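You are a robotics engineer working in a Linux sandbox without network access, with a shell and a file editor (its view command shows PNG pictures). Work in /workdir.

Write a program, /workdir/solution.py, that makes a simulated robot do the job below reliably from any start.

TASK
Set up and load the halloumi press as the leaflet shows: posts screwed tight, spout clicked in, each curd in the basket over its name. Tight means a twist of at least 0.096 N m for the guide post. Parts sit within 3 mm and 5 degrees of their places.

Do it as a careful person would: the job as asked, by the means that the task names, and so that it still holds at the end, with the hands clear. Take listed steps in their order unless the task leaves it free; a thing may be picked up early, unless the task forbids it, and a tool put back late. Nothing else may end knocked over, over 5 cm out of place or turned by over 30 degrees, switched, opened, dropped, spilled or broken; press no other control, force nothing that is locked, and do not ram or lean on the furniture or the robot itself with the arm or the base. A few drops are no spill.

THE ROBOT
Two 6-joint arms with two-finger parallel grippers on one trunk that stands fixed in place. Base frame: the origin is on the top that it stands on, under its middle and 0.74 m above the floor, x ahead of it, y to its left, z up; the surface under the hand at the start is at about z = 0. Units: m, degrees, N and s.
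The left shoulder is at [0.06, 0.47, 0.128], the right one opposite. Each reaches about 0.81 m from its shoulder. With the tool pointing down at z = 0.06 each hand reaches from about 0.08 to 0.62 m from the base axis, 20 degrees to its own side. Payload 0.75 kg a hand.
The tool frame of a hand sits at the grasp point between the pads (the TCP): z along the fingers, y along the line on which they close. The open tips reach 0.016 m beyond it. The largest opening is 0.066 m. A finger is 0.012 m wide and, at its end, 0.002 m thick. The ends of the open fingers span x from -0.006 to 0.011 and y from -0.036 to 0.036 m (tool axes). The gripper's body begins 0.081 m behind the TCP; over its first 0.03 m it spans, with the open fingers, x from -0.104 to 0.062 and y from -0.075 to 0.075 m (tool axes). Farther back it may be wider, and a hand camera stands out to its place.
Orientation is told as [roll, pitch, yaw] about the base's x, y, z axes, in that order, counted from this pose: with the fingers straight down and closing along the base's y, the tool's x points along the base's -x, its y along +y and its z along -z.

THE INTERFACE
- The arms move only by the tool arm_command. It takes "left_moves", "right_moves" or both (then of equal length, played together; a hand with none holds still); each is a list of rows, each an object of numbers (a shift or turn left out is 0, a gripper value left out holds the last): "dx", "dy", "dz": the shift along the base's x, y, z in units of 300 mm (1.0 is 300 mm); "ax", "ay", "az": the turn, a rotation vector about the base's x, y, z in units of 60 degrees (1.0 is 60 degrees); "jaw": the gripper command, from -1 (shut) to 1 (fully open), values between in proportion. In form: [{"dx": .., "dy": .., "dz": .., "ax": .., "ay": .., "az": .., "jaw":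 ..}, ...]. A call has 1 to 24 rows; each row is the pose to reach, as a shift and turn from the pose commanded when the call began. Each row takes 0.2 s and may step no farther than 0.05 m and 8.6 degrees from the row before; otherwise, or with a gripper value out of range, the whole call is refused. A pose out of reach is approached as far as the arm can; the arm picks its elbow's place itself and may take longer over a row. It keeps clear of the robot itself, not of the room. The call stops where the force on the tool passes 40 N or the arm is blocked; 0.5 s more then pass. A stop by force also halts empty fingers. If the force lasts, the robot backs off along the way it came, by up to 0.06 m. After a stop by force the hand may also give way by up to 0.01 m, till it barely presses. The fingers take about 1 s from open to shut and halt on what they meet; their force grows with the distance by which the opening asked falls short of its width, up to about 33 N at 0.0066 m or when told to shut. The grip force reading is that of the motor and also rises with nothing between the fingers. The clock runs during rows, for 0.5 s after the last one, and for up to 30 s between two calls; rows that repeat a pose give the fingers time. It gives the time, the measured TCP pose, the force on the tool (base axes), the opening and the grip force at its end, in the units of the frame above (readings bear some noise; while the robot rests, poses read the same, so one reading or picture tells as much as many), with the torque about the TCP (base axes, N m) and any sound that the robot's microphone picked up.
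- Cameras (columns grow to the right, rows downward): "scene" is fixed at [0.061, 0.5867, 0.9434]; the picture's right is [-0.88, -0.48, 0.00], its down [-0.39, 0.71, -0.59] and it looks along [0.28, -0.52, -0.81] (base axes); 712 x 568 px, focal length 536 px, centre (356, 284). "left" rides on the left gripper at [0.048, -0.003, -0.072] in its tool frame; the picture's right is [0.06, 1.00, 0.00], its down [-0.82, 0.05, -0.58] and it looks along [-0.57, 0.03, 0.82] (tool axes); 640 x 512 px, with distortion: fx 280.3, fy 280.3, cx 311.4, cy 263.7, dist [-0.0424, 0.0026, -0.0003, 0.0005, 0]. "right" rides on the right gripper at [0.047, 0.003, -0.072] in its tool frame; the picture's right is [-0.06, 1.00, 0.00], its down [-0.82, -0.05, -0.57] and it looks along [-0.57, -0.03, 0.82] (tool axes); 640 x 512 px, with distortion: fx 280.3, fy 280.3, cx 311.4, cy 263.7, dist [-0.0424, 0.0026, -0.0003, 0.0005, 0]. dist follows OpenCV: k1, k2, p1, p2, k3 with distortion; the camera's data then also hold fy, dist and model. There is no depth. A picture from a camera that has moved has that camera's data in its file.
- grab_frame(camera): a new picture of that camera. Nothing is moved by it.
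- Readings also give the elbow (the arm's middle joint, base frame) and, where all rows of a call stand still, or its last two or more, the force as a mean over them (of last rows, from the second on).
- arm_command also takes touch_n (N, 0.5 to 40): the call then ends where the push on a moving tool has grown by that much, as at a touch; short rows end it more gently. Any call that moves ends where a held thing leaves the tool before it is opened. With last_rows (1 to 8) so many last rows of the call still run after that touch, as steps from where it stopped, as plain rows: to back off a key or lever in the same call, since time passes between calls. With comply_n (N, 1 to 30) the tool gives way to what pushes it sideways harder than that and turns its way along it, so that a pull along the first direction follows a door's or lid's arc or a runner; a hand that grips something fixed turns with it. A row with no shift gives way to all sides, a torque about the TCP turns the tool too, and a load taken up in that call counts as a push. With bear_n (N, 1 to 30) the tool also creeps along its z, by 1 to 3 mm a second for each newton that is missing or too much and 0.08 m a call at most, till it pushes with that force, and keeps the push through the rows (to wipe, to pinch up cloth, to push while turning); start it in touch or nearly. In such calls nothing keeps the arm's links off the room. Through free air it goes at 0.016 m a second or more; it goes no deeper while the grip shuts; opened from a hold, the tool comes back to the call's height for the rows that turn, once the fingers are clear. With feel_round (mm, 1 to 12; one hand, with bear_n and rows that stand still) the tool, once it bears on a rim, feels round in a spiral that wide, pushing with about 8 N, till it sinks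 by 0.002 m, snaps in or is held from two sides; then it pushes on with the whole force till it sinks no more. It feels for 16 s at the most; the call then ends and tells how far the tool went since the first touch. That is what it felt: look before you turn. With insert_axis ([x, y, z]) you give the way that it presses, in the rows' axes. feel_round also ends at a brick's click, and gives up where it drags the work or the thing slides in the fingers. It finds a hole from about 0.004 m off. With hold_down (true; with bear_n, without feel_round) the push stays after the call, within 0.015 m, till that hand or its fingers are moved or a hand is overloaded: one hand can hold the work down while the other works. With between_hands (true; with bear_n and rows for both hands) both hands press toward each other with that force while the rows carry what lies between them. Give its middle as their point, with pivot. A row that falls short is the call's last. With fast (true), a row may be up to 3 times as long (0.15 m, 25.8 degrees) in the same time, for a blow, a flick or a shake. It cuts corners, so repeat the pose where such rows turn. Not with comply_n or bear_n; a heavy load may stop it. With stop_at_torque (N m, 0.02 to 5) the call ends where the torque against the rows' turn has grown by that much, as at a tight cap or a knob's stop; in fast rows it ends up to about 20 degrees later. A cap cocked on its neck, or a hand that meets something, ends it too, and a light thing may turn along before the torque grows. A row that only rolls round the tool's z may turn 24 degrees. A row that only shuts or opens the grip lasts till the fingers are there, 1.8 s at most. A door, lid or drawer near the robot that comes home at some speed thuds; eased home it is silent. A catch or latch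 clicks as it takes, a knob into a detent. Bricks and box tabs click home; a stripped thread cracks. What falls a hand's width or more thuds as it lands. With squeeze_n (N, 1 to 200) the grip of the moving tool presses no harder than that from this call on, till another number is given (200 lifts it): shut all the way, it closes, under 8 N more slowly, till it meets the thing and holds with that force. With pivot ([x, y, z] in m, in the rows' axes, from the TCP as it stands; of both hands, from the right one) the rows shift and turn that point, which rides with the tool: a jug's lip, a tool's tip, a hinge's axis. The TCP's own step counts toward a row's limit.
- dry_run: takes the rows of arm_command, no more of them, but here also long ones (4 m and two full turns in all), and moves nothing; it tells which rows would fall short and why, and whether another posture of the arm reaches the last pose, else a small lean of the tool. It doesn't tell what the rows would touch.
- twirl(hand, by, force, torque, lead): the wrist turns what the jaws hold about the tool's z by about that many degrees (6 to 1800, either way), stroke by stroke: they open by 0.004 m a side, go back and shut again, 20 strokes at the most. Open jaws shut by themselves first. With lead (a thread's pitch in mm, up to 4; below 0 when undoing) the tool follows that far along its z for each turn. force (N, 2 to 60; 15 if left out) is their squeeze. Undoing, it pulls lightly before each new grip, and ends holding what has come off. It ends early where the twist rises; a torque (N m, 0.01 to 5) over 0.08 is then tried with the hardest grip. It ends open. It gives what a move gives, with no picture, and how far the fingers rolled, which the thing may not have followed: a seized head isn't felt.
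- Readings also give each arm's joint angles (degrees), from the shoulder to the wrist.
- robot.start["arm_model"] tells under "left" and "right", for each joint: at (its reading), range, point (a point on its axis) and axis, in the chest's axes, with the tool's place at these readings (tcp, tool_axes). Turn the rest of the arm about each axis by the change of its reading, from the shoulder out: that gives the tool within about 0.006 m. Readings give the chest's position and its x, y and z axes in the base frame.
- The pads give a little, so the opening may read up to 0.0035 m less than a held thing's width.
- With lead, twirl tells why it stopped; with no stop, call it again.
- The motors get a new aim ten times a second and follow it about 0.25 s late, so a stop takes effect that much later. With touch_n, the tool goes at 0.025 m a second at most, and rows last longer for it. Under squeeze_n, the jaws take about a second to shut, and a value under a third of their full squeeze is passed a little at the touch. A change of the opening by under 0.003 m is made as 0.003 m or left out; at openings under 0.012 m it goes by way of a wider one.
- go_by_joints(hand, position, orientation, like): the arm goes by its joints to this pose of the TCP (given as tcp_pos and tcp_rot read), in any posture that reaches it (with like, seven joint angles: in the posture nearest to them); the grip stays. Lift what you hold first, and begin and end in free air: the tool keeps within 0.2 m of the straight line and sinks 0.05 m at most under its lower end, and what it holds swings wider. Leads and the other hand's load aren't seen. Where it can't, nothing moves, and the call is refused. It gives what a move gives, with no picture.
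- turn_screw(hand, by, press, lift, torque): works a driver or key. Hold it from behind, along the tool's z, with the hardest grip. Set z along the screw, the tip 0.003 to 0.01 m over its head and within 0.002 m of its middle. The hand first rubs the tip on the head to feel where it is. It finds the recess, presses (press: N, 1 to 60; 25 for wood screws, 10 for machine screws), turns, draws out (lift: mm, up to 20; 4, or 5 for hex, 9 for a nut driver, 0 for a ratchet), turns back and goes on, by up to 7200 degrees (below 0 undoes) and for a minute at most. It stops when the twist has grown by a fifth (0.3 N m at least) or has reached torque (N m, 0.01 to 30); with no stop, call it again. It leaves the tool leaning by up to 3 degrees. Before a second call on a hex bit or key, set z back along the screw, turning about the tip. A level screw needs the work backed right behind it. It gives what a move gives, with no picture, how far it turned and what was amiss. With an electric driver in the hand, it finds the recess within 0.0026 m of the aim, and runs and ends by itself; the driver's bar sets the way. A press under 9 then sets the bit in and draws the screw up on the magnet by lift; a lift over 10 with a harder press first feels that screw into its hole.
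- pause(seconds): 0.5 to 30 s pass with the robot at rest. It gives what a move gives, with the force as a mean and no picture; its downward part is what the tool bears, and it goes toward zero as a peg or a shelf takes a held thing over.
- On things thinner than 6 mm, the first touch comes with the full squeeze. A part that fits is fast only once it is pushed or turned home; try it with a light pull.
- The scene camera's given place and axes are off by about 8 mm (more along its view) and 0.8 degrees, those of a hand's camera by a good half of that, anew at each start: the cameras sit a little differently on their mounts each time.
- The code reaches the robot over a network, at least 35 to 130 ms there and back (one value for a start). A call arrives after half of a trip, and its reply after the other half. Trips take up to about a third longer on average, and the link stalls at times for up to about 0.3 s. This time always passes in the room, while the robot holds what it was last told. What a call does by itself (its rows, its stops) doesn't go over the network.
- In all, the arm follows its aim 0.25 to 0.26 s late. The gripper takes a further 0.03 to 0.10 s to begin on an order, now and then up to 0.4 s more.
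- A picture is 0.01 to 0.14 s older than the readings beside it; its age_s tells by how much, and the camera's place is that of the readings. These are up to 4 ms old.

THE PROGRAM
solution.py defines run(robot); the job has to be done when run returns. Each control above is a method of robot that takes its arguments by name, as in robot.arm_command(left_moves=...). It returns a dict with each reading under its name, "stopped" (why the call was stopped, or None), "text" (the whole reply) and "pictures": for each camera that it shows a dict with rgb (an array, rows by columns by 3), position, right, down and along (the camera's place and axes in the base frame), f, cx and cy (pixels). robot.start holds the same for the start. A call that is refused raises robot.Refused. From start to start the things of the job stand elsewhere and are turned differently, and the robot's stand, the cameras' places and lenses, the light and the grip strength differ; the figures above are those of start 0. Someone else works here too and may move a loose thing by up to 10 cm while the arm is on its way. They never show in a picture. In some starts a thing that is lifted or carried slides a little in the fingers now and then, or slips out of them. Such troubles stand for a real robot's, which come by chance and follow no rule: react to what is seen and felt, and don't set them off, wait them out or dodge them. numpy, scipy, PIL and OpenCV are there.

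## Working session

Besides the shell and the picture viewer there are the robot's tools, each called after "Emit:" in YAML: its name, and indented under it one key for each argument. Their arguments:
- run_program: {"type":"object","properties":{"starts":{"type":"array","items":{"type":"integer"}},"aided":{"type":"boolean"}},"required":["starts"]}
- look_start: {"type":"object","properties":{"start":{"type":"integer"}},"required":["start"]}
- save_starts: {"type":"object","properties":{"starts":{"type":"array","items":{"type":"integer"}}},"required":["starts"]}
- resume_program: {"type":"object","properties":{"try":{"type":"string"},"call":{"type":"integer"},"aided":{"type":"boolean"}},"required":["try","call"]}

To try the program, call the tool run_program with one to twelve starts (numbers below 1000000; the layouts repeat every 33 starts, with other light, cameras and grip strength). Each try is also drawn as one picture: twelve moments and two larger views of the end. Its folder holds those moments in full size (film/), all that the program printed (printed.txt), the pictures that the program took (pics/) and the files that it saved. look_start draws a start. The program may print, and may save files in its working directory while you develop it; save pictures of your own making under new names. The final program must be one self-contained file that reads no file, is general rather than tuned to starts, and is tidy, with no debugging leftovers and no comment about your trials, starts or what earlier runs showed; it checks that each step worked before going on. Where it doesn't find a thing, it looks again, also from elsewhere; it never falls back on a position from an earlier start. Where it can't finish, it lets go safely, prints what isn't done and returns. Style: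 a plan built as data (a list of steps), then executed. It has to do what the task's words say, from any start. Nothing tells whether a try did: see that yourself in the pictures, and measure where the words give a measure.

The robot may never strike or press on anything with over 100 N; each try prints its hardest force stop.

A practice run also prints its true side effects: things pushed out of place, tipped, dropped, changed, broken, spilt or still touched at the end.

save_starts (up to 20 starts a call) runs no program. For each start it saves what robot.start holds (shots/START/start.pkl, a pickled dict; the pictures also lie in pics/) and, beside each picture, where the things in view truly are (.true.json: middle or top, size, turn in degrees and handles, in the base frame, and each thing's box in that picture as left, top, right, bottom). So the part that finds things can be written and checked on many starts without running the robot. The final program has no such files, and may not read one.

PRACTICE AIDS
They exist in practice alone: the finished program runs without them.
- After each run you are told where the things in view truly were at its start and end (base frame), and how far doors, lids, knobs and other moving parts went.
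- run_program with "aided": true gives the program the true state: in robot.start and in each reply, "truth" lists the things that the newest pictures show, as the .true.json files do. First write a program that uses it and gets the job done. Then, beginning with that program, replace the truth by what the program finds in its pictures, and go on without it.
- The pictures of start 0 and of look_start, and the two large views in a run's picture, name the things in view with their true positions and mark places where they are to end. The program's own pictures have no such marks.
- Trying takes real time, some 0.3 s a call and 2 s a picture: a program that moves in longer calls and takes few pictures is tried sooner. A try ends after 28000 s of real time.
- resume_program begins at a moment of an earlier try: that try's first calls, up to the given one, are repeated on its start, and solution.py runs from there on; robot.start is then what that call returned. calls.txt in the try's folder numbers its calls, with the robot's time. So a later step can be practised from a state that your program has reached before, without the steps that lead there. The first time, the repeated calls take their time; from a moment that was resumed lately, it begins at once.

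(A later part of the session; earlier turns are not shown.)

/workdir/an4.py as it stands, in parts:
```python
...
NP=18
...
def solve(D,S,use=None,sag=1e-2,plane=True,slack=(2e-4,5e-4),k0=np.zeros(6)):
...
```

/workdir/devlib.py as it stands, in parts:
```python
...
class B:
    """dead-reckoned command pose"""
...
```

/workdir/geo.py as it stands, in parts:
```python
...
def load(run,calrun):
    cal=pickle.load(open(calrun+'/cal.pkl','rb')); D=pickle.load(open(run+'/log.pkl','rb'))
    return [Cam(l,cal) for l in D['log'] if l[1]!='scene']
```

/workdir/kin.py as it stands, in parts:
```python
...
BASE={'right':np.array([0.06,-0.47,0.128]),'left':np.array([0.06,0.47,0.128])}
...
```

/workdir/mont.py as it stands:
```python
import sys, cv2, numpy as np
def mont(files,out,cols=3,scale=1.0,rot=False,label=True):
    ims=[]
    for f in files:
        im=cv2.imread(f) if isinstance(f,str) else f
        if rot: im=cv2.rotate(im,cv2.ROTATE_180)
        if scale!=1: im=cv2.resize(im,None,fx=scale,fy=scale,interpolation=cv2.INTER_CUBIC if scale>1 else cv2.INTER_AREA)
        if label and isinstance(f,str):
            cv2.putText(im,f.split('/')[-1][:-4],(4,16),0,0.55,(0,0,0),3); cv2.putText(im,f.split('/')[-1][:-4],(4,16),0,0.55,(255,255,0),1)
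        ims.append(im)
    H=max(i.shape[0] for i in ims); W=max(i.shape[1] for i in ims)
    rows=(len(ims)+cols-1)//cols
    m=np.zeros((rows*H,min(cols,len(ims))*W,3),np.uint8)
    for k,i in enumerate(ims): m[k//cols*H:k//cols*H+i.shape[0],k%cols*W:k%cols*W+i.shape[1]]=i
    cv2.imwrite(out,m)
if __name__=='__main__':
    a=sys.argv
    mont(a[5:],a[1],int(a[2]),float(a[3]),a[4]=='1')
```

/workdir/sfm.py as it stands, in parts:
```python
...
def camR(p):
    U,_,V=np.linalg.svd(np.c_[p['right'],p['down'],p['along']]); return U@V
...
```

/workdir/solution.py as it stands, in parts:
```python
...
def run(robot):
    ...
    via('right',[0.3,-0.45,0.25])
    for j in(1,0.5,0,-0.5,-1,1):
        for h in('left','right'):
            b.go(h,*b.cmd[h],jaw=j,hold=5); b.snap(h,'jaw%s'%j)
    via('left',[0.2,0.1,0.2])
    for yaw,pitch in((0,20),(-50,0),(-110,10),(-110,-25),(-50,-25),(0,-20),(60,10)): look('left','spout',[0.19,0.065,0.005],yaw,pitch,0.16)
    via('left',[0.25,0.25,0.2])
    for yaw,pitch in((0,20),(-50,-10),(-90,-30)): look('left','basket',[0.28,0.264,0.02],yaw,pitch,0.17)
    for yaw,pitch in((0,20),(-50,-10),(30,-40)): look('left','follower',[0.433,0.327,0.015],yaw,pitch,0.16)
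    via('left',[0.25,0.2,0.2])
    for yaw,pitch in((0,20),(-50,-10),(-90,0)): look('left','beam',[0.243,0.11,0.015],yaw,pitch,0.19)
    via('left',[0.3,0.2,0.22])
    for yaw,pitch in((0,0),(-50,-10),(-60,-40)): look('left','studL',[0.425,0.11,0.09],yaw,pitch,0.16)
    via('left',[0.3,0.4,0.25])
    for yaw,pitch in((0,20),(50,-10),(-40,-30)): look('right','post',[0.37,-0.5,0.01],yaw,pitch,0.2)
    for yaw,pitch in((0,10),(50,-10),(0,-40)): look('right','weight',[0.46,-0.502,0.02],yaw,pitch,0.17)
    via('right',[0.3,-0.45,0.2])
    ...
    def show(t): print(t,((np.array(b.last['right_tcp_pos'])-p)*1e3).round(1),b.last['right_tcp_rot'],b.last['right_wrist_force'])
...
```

View /workdir/v/a.png

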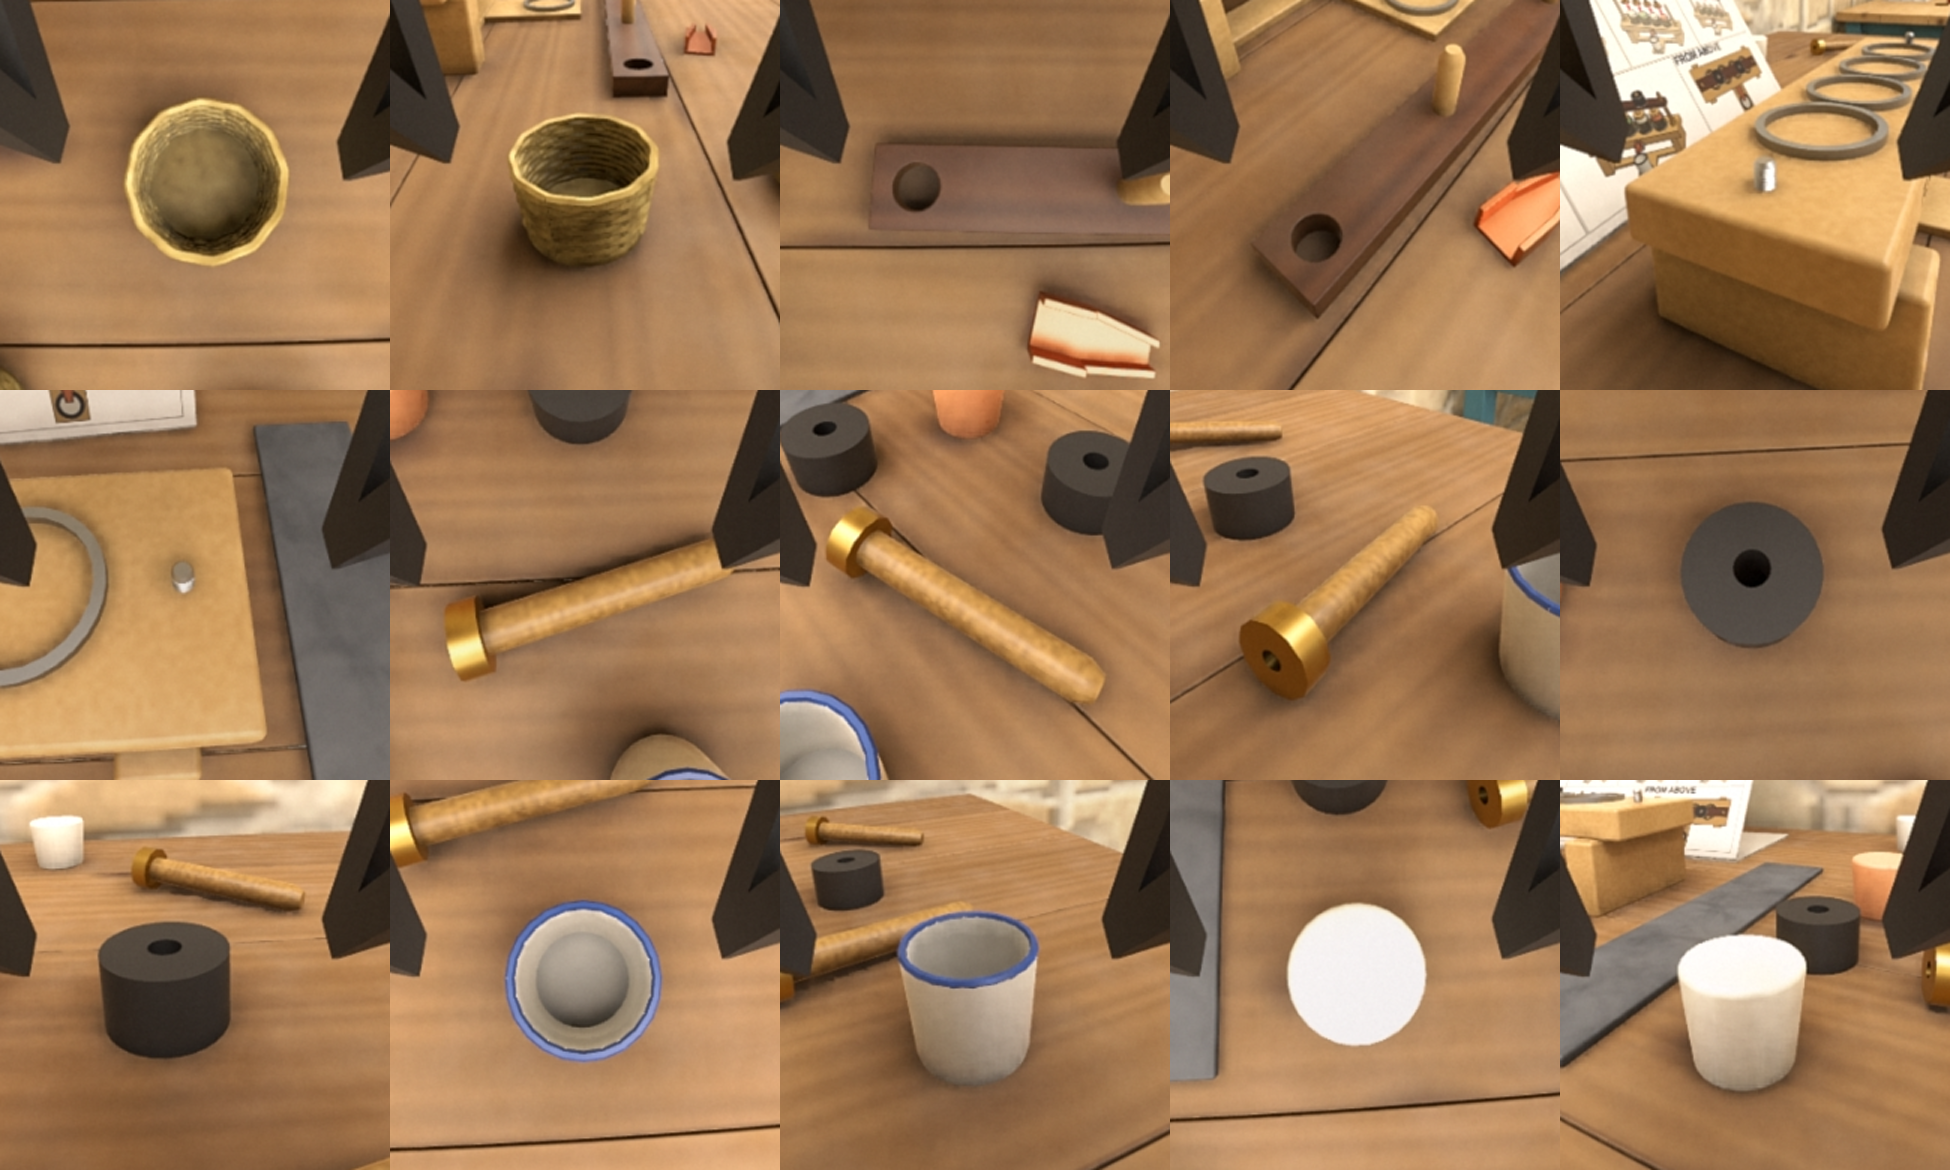

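```bash
cd /workdir
mkdir -p src; cat > src/a_base.py <<'EOF'
"""Sets up and loads the halloumi press in the order of its leaflet.

The arms first calibrate themselves from their own pictures. Every part has a
mesh model that is fitted to the edges in those pictures: on the table, in the
fingers and in its place. The job is a list of steps, each one checked by sight.
"""
import itertools
from dataclasses import dataclass, field

import cv2
import numpy as np
from scipy import sparse
from scipy.optimize import linear_sum_assignment
from scipy.spatial import cKDTree
from scipy.spatial.transform import Rotation

MM = 0.001
DEG = np.pi / 180
UP = np.array([0.0, 0.0, 1.0])
HANDS = ("left", "right")
SIDE = {"left": 1, "right": -1}


class Trouble(Exception):
    """A step did not go as it should."""


# ---------------------------------------------------------------- rigid poses

def turn(vector):
    return Rotation.from_rotvec(vector).as_matrix()


def turn_of(matrix):
    return Rotation.from_matrix(matrix).as_rotvec()


def about_z(a):
    c, s = np.cos(a), np.sin(a)
    return np.array([[c, -s, 0], [s, c, 0], [0, 0, 1]])


def about_y(a):
    c, s = np.cos(a), np.sin(a)
    return np.array([[c, 0, s], [0, 1, 0], [-s, 0, c]])


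def pose(position=(0, 0, 0), rotation=None):
    T = np.eye(4)
    T[:3, 3] = position
    if rotation is not None:
        T[:3, :3] = rotation
    return T


def inverse(T):
    return pose(-T[:3, :3].T @ T[:3, 3], T[:3, :3].T)


def apply(T, points):
    return np.asarray(points) @ T[:3, :3].T + T[:3, 3]


def shifted(T, shift):
    return pose(T[:3, 3] + shift, T[:3, :3])


def nudged(T, twist):
    """T shifted by twist[:3] and turned about its own origin by twist[3:]."""
    return pose(T[:3, 3] + twist[:3], turn(twist[3:]) @ T[:3, :3])


def twist_between(A, B):
    return np.r_[B[:3, 3] - A[:3, 3], turn_of(B[:3, :3] @ A[:3, :3].T)]


def norm(v):
    return np.linalg.norm(v, axis=-1)


def unit(v):
    return v / np.maximum(norm(v), 1e-12)[..., None]


def orthonormal(matrix):
    u, _, v = np.linalg.svd(matrix)
    return u @ v


def wrap(angle):
    return (angle + np.pi) % (2 * np.pi) - np.pi


def heading(T):
    return np.arctan2(T[1, 0], T[0, 0])


def lean(T):
    return np.arccos(np.clip(T[2, 2], -1, 1))


def tool_axes(yaw, tilt=0.0):
    """Fingers down, then tilted by tilt toward the compass direction yaw."""
    return about_z(yaw) @ about_y(np.pi - tilt)


# ----------------------------------------------------------------- kinematics

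LINKS = np.array([[0, 0, 0], [0, 0, 0], [0.05955, 0, 0.3], [0, 0, 0.2], [0, 0, 0.1], [0, 0, 0.1047]])
TCP_BEYOND_ROLL = 0.095
JOINT_LOW = np.array([-110, -95, 8, -120, 12, -168]) * DEG
JOINT_HIGH = np.array([110, 66, 168, 120, 120, 168]) * DEG
REAL_JOINTS = [0, 1, 3, 4, 5, 6]


def forward(shoulder, q):
    """The tool pose, and each joint's point and axis."""
    R, p, points, axes = np.eye(3), shoulder, [], []
    for i, link in enumerate(LINKS):
        bends = i in (1, 2, 4)
        p = p + R @ link
        points.append(p)
        axes.append(R[:, 1 if bends else 2])
        R = R @ (about_y(q[i]) if bends else about_z(q[i]))
    return pose(p + R[:, 2] * TCP_BEYOND_ROLL, R), np.array(points), np.array(axes)


def backward(shoulder, T):
    """Joint angles with the elbow up and the wrist unflipped, or None out of reach."""
    wrist = T[:3, 3] - T[:3, 2] * (LINKS[5, 2] + TCP_BEYOND_ROLL) - shoulder
    upper, fore, span = norm(LINKS[2]), LINKS[3, 2] + LINKS[4, 2], norm(wrist)
    cos_bend = (span ** 2 - upper ** 2 - fore ** 2) / (2 * upper * fore)
    if abs(cos_bend) > 1:
        return None
    bend, crook = np.arccos(cos_bend), np.arctan2(LINKS[2, 0], LINKS[2, 2])
    waist = np.arctan2(wrist[1], wrist[0])
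    lift = (np.arctan2(norm(wrist[:2]), wrist[2]) - crook
            - np.arctan2(fore * np.sin(bend), upper + fore * cos_bend))
    W = (about_z(waist) @ about_y(lift + bend + crook)).T @ T[:3, :3]
    return np.array([waist, lift, bend + crook, np.arctan2(W[1, 2], W[0, 2]),
                     np.arccos(np.clip(W[2, 2], -1, 1)), np.arctan2(W[2, 1], -W[2, 0])])


EOF
cat > src/b_shapes.py <<'EOF'
# --------------------------------------------------------------------- shapes
# A shape is a list of lofts: stacks of closed rings of points, in millimetres.

def lathe(profile, x=0.0, y=0.0, sides=32):
    """A round body from (radius, height) pairs, bottom first and up the outside."""
    a = np.arange(sides) * 2 * np.pi / sides
    return np.array([np.c_[x + r * np.cos(a), y + r * np.sin(a), np.full(sides, z)] for r, z in profile])


def solid(*rings):
    """A convex body between anticlockwise rings, closed at both ends."""
    rings = np.array(rings, float)
    ends = [np.broadcast_to(ring.mean(0), ring.shape) for ring in (rings[0], rings[-1])]
    return np.array([ends[0], *rings, ends[1]])


def prism(outline, z0, z1):
    return solid(*[[(x, y, z) for x, y in outline] for z in (z0, z1)])


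def box(x0, x1, y0, y1, z0, z1):
    return prism([(x0, y0), (x1, y0), (x1, y1), (x0, y1)], z0, z1)


def hoop(inner, outer, z0, z1, x=0.0, y=0.0):
    return lathe([(outer, z0), (outer, z1), (inner, z1), (inner, z0)], x, y, 24)


def mirrored(loft):
    return loft[:, ::-1] * [1, -1, 1]


class Shape:
    """Triangles (what it hides), edge samples (what it looks like) and skin points (what it touches)."""

    def __init__(self, lofts, step=2.0, grain=3.0):
        triangles, edges = [], []
        for rings in lofts:
            ahead = np.roll(rings, -1, 1)
            a, b, c, d = rings[:-1], ahead[:-1], ahead[1:], rings[1:]
            normal = unit(np.cross(c - a, d - b))
            triangles += [np.stack([a, b, c], 2), np.stack([a, c, d], 2)]
            padded = np.concatenate([-normal[:1], normal, -normal[-1:]])
            edges.append(np.stack([rings, ahead, padded[:-1], padded[1:]], 2).reshape(-1, 4, 3))
            walls = slice(int(np.ptp(rings[0], axis=0).max() == 0),
                          len(a) - int(np.ptp(rings[-1], axis=0).max() == 0))
            edges.append(np.stack([a, d, np.roll(normal, 1, 1), normal], 2)[walls].reshape(-1, 4, 3))
        triangles = np.concatenate([t.reshape(-1, 3, 3) for t in triangles])
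        area = norm(np.cross(triangles[:, 1] - triangles[:, 0], triangles[:, 2] - triangles[:, 0])) / 2
        self.triangles = triangles[area > 1e-6] * MM

        edges = np.concatenate(edges)
        count = np.ceil(norm(edges[:, 1] - edges[:, 0]) / step).astype(int)
        share = np.concatenate([(np.arange(n) + 0.5) / max(n, 1) for n in count])[:, None]
        edges = np.repeat(edges, count, 0)
        self.points = (edges[:, 0] * (1 - share) + edges[:, 1] * share) * MM
        self.tangents = unit(edges[:, 1] - edges[:, 0])
        self.normals = edges[:, 2:]
        self.crease = (self.normals[:, 0] * self.normals[:, 1]).sum(1) < 0.7

        rng = np.random.default_rng(0)
        chosen = rng.choice(len(area), int(6 * area.sum() / grain ** 2), p=area / area.sum())
        skin = np.einsum("nk,nkd->nd", rng.dirichlet([1, 1, 1], len(chosen)), triangles[chosen])
        skin = np.vstack([self.points[self.crease] / MM, skin])
        self.skin = skin[np.unique(np.floor(skin / grain), axis=0, return_index=True)[1]] * MM
        corners = self.triangles.reshape(-1, 3)
        self.centre = (corners.min(0) + corners.max(0)) / 2
        self.radius = norm(corners - self.centre).max()


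# The board's frame: origin on the table under the middle of its top, x away from the names.
DECK = 86
RING_Y = (99, 33, -33, -99)
STUD_Y = 156
STUD_TOP = 96
CUP_SEAT = (-108, 0, 6)
CRADLE_SEAT = (-51, 0, 65)
PEG_Y = 66
BEAM_TOP = 14
POST_LENGTH = 125
CURD_HEIGHT = 44
BASKET_FLOOR = 3
FOLLOWER_HEIGHT = 30

SPOUT_WALLS = [box(0, 22, 9, 12, 2, 16), prism([(22, 9), (50, 4.5), (50, 7.5), (22, 12)], 2, 12)]
BOARD_SIDES = [box(-54, 54, 130, 162, 0, 64), box(-70, -50, 13, 16, 65, 70),
               lathe([(4, DECK), (4, STUD_TOP), (0, STUD_TOP)], 0, STUD_Y, 16)]
SHAPES = {
    "board": Shape([box(-50, 50, -180, 180, 64, DECK), box(-143, -40, -34, 34, 0, 6), box(-40, -10, -130, 130, 0, 8),
                    box(-70, -50, -16, 16, 58, 65), hoop(24, 28.5, 6, 10, CUP_SEAT[0]),
                    *[hoop(27, 32, DECK, DECK + 5, 0, y) for y in RING_Y],
                    *BOARD_SIDES, *map(mirrored, BOARD_SIDES)], step=3),
    "beam": Shape([box(-18, 18, -176, 176, 0, BEAM_TOP),
                   *[lathe([(10.5, BEAM_TOP), (10.5, BEAM_TOP - 0.5)], 0, y, 24) for y in (-STUD_Y, STUD_Y)],
                   *[lathe([(5.5, BEAM_TOP), (5.5, 50), (4, 55), (0, 55)], 0, y, 16) for y in (-PEG_Y, PEG_Y)]]),
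    "post": Shape([lathe([(0, 0), (15, 0), (15, 12), (9, 12), (9, 115), (6, POST_LENGTH), (0, POST_LENGTH)])]),
    "cup": Shape([lathe([(0, 0), (22, 0), (25.5, 46), (22.5, 46), (19.5, 3), (0, 3)])]),
    "spout": Shape([prism([(0, -12), (22, -12), (50, -7.5), (50, 7.5), (22, 12), (0, 12)], 0, 2),
                    *SPOUT_WALLS, *map(mirrored, SPOUT_WALLS)], step=1.5, grain=2),
    "basket": Shape([lathe([(0, 0), (24, 0), (28.5, 36), (25.5, 36), (21.5, BASKET_FLOOR), (0, BASKET_FLOOR)])]),
    "curd": Shape([lathe([(0, 0), (20, 0), (24, CURD_HEIGHT), (0, CURD_HEIGHT)])]),
    "follower": Shape([lathe([(0, 0), (23.5, 0), (23.5, 6), (9, 6), (9, FOLLOWER_HEIGHT), (0, FOLLOWER_HEIGHT)])]),
    "weight": Shape([lathe([(6.5, 0), (25, 0), (25, 30), (6.5, 30), (6.5, 0)])]),
    "leaflet": Shape([solid([(0, -190, 0), (2, -190, 0), (2, 190, 0), (0, 190, 0)],
                            [(156, -190, 270), (158, -190, 270), (158, 190, 270), (156, 190, 270)])], step=6, grain=8),
}

# One finger in the tool's axes, its gripping face at y = 0, and the gripper's body.
FINGER_BLADE = solid([(-28, 7, -56), (19, 7, -56), (11, 31, -56), (-16, 31, -56)],
                     [(-16, 4, -25), (15, 4, -25), (10.5, 31, -25), (-6, 16, -25)],
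                     [(-2, 0, 15.4), (7, 0, 17.9), (7, 2, 17.9), (-2, 2, 15.4)])
FINGER_ROOT = box(-30, 26, 7, 42, -81, -42)
FINGERS = {1: Shape([FINGER_BLADE, FINGER_ROOT]), -1: Shape([mirrored(FINGER_BLADE), mirrored(FINGER_ROOT)])}
GRIPPER_BODY = Shape([box(-104, 62, -75, 75, -112, -81), box(-60, 40, -45, 45, -220, -112),
                      box(30, 62, -22, 22, -95, -62)], step=10, grain=10)


EOF
cat > src/c_sight.py <<'EOF'
# ------------------------------------------------------- pictures and fitting

OPPONENT = np.array([[0.3, 0.5, 0.2], [1.2, -1.2, 0.0], [0.5, 0.5, -1.0]], np.float32)
NEAR_PLANE = 0.01


@dataclass(eq=False)
class Thing:
    kind: str
    pose: np.ndarray
    flavour: str = ""
    placed: bool = False

    @property
    def shape(self):
        return SHAPES[self.kind]

    @property
    def centre(self):
        return apply(self.pose, self.shape.centre)


class View:
    """One picture of a hand's camera. Its place follows the arm's present calibration."""

    def __init__(self, arm, picture, q, opening):
        self.arm, self.q, self.opening, self.rgb = arm, q, opening, picture["rgb"]
        self.focal = np.array([picture["f"], picture.get("fy", picture["f"])])
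        self.centre = np.array([picture["cx"], picture["cy"]])
        self.dist = np.array(picture.get("dist", np.zeros(5)), float)
        self.size = np.array(self.rgb.shape[1::-1])
        self.colour = cv2.GaussianBlur(self.rgb.astype(np.float32), (0, 0), 0.6) @ OPPONENT.T
        self.locate()

    def locate(self):
        self.tool = forward(self.arm.shoulder, self.q + self.arm.offsets)[0]
        self.pose = self.tool @ self.arm.mount
        self.eye = self.pose[:3, 3]

    def project(self, points):
        local = (points - self.eye) @ self.pose[:3, :3]
        flat = local[..., :2] / np.maximum(local[..., 2:], 1e-3)
        x, y = np.moveaxis(flat.clip(-2.2, 2.2), -1, 0)
        r = x * x + y * y
        k1, k2, p1, p2, k3 = self.dist
        gain = 1 + r * (k1 + r * (k2 + r * k3))
        return np.stack([x * gain + 2 * p1 * x * y + p2 * (r + 2 * x * x),
                         y * gain + 2 * p2 * x * y + p1 * (r + 2 * y * y)], -1) * self.focal + self.centre

    def undistort(self, pixels):
        K = np.array([[self.focal[0], 0, self.centre[0]], [0, self.focal[1], self.centre[1]], [0, 0, 1]])
        return cv2.undistortPoints(np.asarray(pixels, float).reshape(-1, 1, 2), K, self.dist)[:, 0]

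    def inside(self, pixels, border=4):
        return ((pixels > border) & (pixels < self.size - 1 - border)).all(-1)

    def sample(self, pixels, image=None):
        image = self.colour if image is None else image
        return cv2.remap(image, pixels.astype(np.float32), None, cv2.INTER_LINEAR, borderMode=cv2.BORDER_REPLICATE)

    def finger_poses(self):
        return {side: self.tool @ pose((0, side * self.opening / 2, 0)) for side in FINGERS}

    def clear_mask(self):
        """True where the fingers don't cover the picture."""
        mask = np.ones(self.rgb.shape[:2], np.uint8)
        for side, T in self.finger_poses().items():
            for loft in (FINGER_BLADE, FINGER_ROOT):
                corners = apply(T, loft.reshape(-1, 3) * [MM, side * MM, MM])
                hull = cv2.convexHull(self.project(corners).astype(np.int32))
                cv2.fillConvexPoly(mask, hull, 0)
        return cv2.erode(mask, np.ones((7, 7), np.uint8)) > 0

    def hidden(self, points, bodies):
        """Which points lie behind one of the bodies, given as (shape, pose)."""
        rays = points - self.eye
        reach = norm(rays)
        rays = rays / reach[:, None]
        hidden = np.zeros(len(points), bool)
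        for shape, T in bodies:
            middle = apply(T, shape.centre) - self.eye
            along = (rays @ middle).clip(0, reach)
            near = np.flatnonzero(norm(middle - rays * along[:, None]) < shape.radius)
            if len(near):
                corners = apply(T, shape.triangles) - self.eye
                sides = np.cross(corners, np.roll(corners, -1, 1))
                volume = (sides[:, 0] * corners[:, 2]).sum(1)
                sides, volume = sides[volume < 0], volume[volume < 0]
                share = (rays[near] @ sides.reshape(-1, 3).T).reshape(len(near), -1, 3)
                hit = (share <= 0).all(2) & (share.sum(2) * (reach[near, None] - MM) < volume)
                hidden[near] |= hit.any(1)
        return hidden

    def outline(self, shape, T, others=(), most=400):
        """Indices of the shape's edge samples that this picture should show."""
        facing = np.einsum("nkd,nd->nk", shape.normals, apply(inverse(T), self.eye) - shape.points) > 0
        index = np.flatnonzero((facing[:, 0] != facing[:, 1]) | (shape.crease & facing.any(1)))
        points = apply(T, shape.points[index])
        index = index[self.inside(self.project(points)) & ((points - self.eye) @ self.pose[:3, 2] > NEAR_PLANE)]
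        index = index[::1 + len(index) // (2 * most)]
        bodies = [(shape, T), *[(FINGERS[s], F) for s, F in self.finger_poses().items()],
                  *[(other.shape, other.pose) for other in others]]
        return index[~self.hidden(apply(T, shape.points[index]), bodies)]

    def across(self, points, tangents):
        """Pixels of edge samples, the edges' normals there, and pixels moved along these per metre."""
        pixels = self.project(points)
        slopes = np.stack([self.project(points + 1e-4 * axis) - pixels for axis in np.eye(3)], -1) / 1e-4
        normals = unit(np.einsum("nkd,nd->nk", slopes, tangents))[:, ::-1] * [1, -1]
        return pixels, normals, np.einsum("nk,nkd->nd", normals, slopes)

    def edge_strength(self, pixels, normals, reach):
        """Edge contrast, in 0..1, at half-pixel steps from -reach to reach across each edge."""
        steps = np.arange(-2 * reach - 2, 2 * reach + 3) / 2
        line = pixels[:, None] + normals[:, None] * steps[:, None]
        along = normals[:, None, ::-1] * [1.2, -1.2]
        profile = (self.sample(line - along) + self.sample(line) + self.sample(line + along)) / 3
        slope = norm(profile[:, 3:-1] - profile[:, 1:-3]) / (profile[:, 2:-2, 0] + 30)
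        return slope / (slope + 0.06)

    def find_edges(self, pixels, normals, reach):
        """The offset of the nearest clear edge across each sample, and its contrast."""
        strength = self.edge_strength(pixels, normals, reach)
        left, mid, right = strength[:, :-2], strength[:, 1:-1], strength[:, 2:]
        offsets = np.arange(1 - 2 * reach, 2 * reach) / 2
        merit = ((mid >= left) & (mid > right)) * mid ** 2 * np.exp(-(offsets / reach) ** 2)
        pick = np.arange(len(pixels)), merit.argmax(1)
        fine = (left - right)[pick] / np.minimum(4 * (left - 2 * mid + right)[pick], -1e-6)
        return offsets[pick[1]] + fine.clip(-0.25, 0.25), mid[pick] * (merit[pick] > 0)


def search(shape, T, views, twists, others=(), most=120):
    """The nudge of T, out of twists, that lays the most edges on edges in the pictures."""
    scores = np.zeros(len(twists))
    for view in views:
        index = view.outline(shape, T, others, most)
        if len(index) < 10:
            continue
        points = apply(T, shape.points[index])
        pixels, normals, slopes = view.across(points, shape.tangents[index] @ T[:3, :3].T)
        moves = twists @ np.c_[slopes, np.cross(points - T[:3, 3], slopes)].T
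        reach = int(min(np.abs(moves).max(), 60)) + 2
        strength = cv2.blur(view.edge_strength(pixels, normals, reach), (3, 1))
        steps = np.rint(2 * (moves + reach)).astype(int).clip(0, 4 * reach)
        scores += strength[np.arange(len(index)), steps].sum(1)
    return nudged(T, twists[scores.argmax()])


def refine(shape, T, views, spread, others=(), prior=None, reaches=(4, 3, 2, 2)):
    """Least-squares fit of the pose to the pictures' edges.

    The columns of spread are the twists by which the pose may be off the prior.
    Gives the pose and the share of the expected edges that were found there.
    """
    prior = T if prior is None else prior
    stiffness = np.linalg.inv(spread @ spread.T + 1e-12 * np.eye(6))
    found = 0.0
    for round_, reach in enumerate(reaches):
        if round_ % 2 == 0:
            outlines = [view.outline(shape, T, others) for view in views]
        rows, offsets, contrast = [], [], []
        for view, index in zip(views, outlines):
            if len(index):
                points = apply(T, shape.points[index])
                pixels, normals, slopes = view.across(points, shape.tangents[index] @ T[:3, :3].T)
                rows.append(np.c_[slopes, np.cross(points - T[:3, 3], slopes)])
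                offset, strength = view.find_edges(pixels, normals, reach)
                offsets.append(offset)
                contrast.append(strength)
        if sum(map(len, rows)) < 15:
            return T, 0.0
        rows, offsets, contrast = map(np.concatenate, (rows, offsets, contrast))
        step, error = np.zeros(6), twist_between(T, prior)
        for _ in range(4):
            miss = offsets - rows @ step
            weight = contrast ** 2 / (1 + (miss / (0.3 * reach)) ** 2) ** 2
            step = np.linalg.solve((rows.T * weight) @ rows + stiffness,
                                   (rows.T * weight) @ offsets + stiffness @ error)
        T = nudged(T, step)
        found = float(np.mean((np.abs(miss) < 1.0) * np.clip(contrast / 0.4, 0, 1) ** 2))
    return T, found


def spread_of(x=0.0, y=0.0, z=0.0, roll=0.0, pitch=0.0, yaw=0.0, axes=np.eye(3)):
    """Twists, as columns, of so many millimetres along and degrees about the axes."""
    return np.kron(np.eye(2), axes) * np.r_[np.array([x, y, z]) * MM, np.array([roll, pitch, yaw]) * DEG]


def lattice(spread, counts):
    """All twists with counts[i] even steps from minus to plus column i of spread."""
    steps = [np.linspace(-1, 1, n) if n > 1 else [0.0] for n in counts]
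    return np.array(list(itertools.product(*steps))) @ spread.T


EOF
cat > build.py <<'EOF'
import glob,sys
src=''.join(open(f).read() for f in sorted(glob.glob('/workdir/src/*.py'))).rstrip()+'\n'
open('/workdir/core.py','w').write(src)
if len(sys.argv)>1 and sys.argv[1]=='final': open('/workdir/solution.py','w').write(src)
EOF
python3 build.py; cat > dv.py <<'EOF'
import pickle, types
from core import *
import core
import kin
from an4 import NP
np.set_printoptions(precision=2,suppress=True,linewidth=170)
def refviews(run,calrun):
    from sfm import camR
    cal=pickle.load(open(calrun+'/cal.pkl','rb')); D=pickle.load(open(run+'/log.pkl','rb')); out=[]; arms={}
    for h in HANDS:
        y=cal['x'][NP*int(h=='left'):][:NP]; M=cal['M'][h]
        arms[h]=types.SimpleNamespace(shoulder=kin.BASE[h],offsets=y[:6]+y[12:18]*np.array([0,4,3.4,0,0.1,0]),mount=pose(M[0]+y[6:9],turn(y[9:12])@M[1]),given=pose(*M),hand=h)
    for l in D['log']:
        h=l[1]
        if h=='scene': continue
        q=backward(arms[h].shoulder,pose(l[3]['position'],camR(l[3]))@inverse(arms[h].given))
        v=View(arms[h],l[3],q,l[2][h+'_gripper_width']); v.name=l[0]; out.append(v)
    return out
def overlay(v,items,scale=3,half=None,others=(),flip=True,centre=None):
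    P=[v.project(apply(T,s.points[v.outline(s,T,others)])) for s,T in items]
    A=np.vstack(P) if sum(map(len,P)) else np.array([[320,256.]])
    if half is None: x0,y0,w,h=0,0,640,512
    else:
        c=(A.min(0)+A.max(0))/2 if centre is None else centre; x0=int(np.clip(c[0]-half,0,640-2*half)); y0=int(np.clip(c[1]-half,0,512-2*half)); w=h=2*half
    im=cv2.resize(v.rgb[y0:y0+h,x0:x0+w,::-1],None,fx=scale,fy=scale,interpolation=cv2.INTER_CUBIC)
    for p in P:
        for u in (p-[x0,y0]+.5)*scale-.5: cv2.circle(im,(int(round(u[0]*8)),int(round(u[1]*8))),7,(255,255,0),-1,cv2.LINE_AA,3)
    return cv2.rotate(im,cv2.ROTATE_180) if flip else im
from mont import mont
EOF
cat > m3.py <<'EOF'
from dv import *
import time
V=refviews('runs/006_start0','runs/005_start0')
for v in V[:3]: assert np.allclose(forward(v.arm.shoulder,v.q)[0],forward(v.arm.shoulder,backward(v.arm.shoulder,forward(v.arm.shoulder,v.q)[0]))[0])
ims=[]
d=unit(np.array([0.02,-0.12,-0.009]));Rp=np.c_[np.cross([0,0,1],d),np.cross(d,np.cross([0,0,1],d)),d]
for kind,names,T in [('basket',['basket'],pose((.28,.264,0))),('cup',['cup'],pose((.281,-.529,0))),('curd',['curd'],pose((.272,-.384,0))),('weight',['weight'],pose((.46,-.502,0))),('follower',['follower'],pose((.512,.361,0))),('spout',['spout'],pose((.193,.088,0),about_z(-105.8*DEG))),('post',['post'],pose((.36,-.445,0.015),orthonormal(Rp))),('beam',['beam','spout'],pose((.238,-.02,0),about_z(-2*DEG))),('board',['cradle','studL','studR'],pose((.425,-.047,0)))]:
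    vs=[v for v in V if v.name in names]; s=SHAPES[kind]; t=time.time()
    T=search(s,T,vs,lattice(spread_of(8,8,yaw=3),(17,17,1,1,1,7 if kind in('post','beam','spout','board') else 1)))
    T,f=refine(s,T,vs,spread_of(10,10,1,.3,.3,5))
    print(kind,T[:3,3]*1e3,heading(T)/DEG,f,len(s.points),len(s.triangles),len(s.skin),round(time.time()-t,2))
    ims+=[overlay(v,[(s,T)],3,65) for v in (vs[1],vs[-1])]
mont(ims[:15],'v/a.png',5)
EOF
python3 m3.py
```

```text
basket [286.97 264.48   1.16] -1.5448119330198082 0.6016095876693726 1600 256 1751 0.04
cup [ 287.94 -528.63   -0.29] 1.7246445296794204 0.49637338519096375 1888 256 1818 0.03
curd [ 277.85 -384.08    0.69] -1.4660603923826367 0.5860465168952942 896 128 1090 0.02
weight [ 466.39 -501.84    1.53] -1.1530491446078608 0.9408406615257263 1888 256 1329 0.03
follower [521.9  357.44  -0.04] -0.15639472930933812 0.20663514733314514 992 256 732 0.03
spout [192.93  88.13   0.37] -105.64283712001723 0.6163513660430908 640 88 1396 0.08
post [ 353.22 -447.36   16.92] 14.342562976593744 0.607007622718811 2385 320 990 0.03
beam [243.93 -19.05   2.68] -1.9039462409587458 0.6982226371765137 1876 272 4569 0.14
board [425.36 -46.31   0.72] 0.32954959314984744 0.62626051902771 4356 944 22272 0.46
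```

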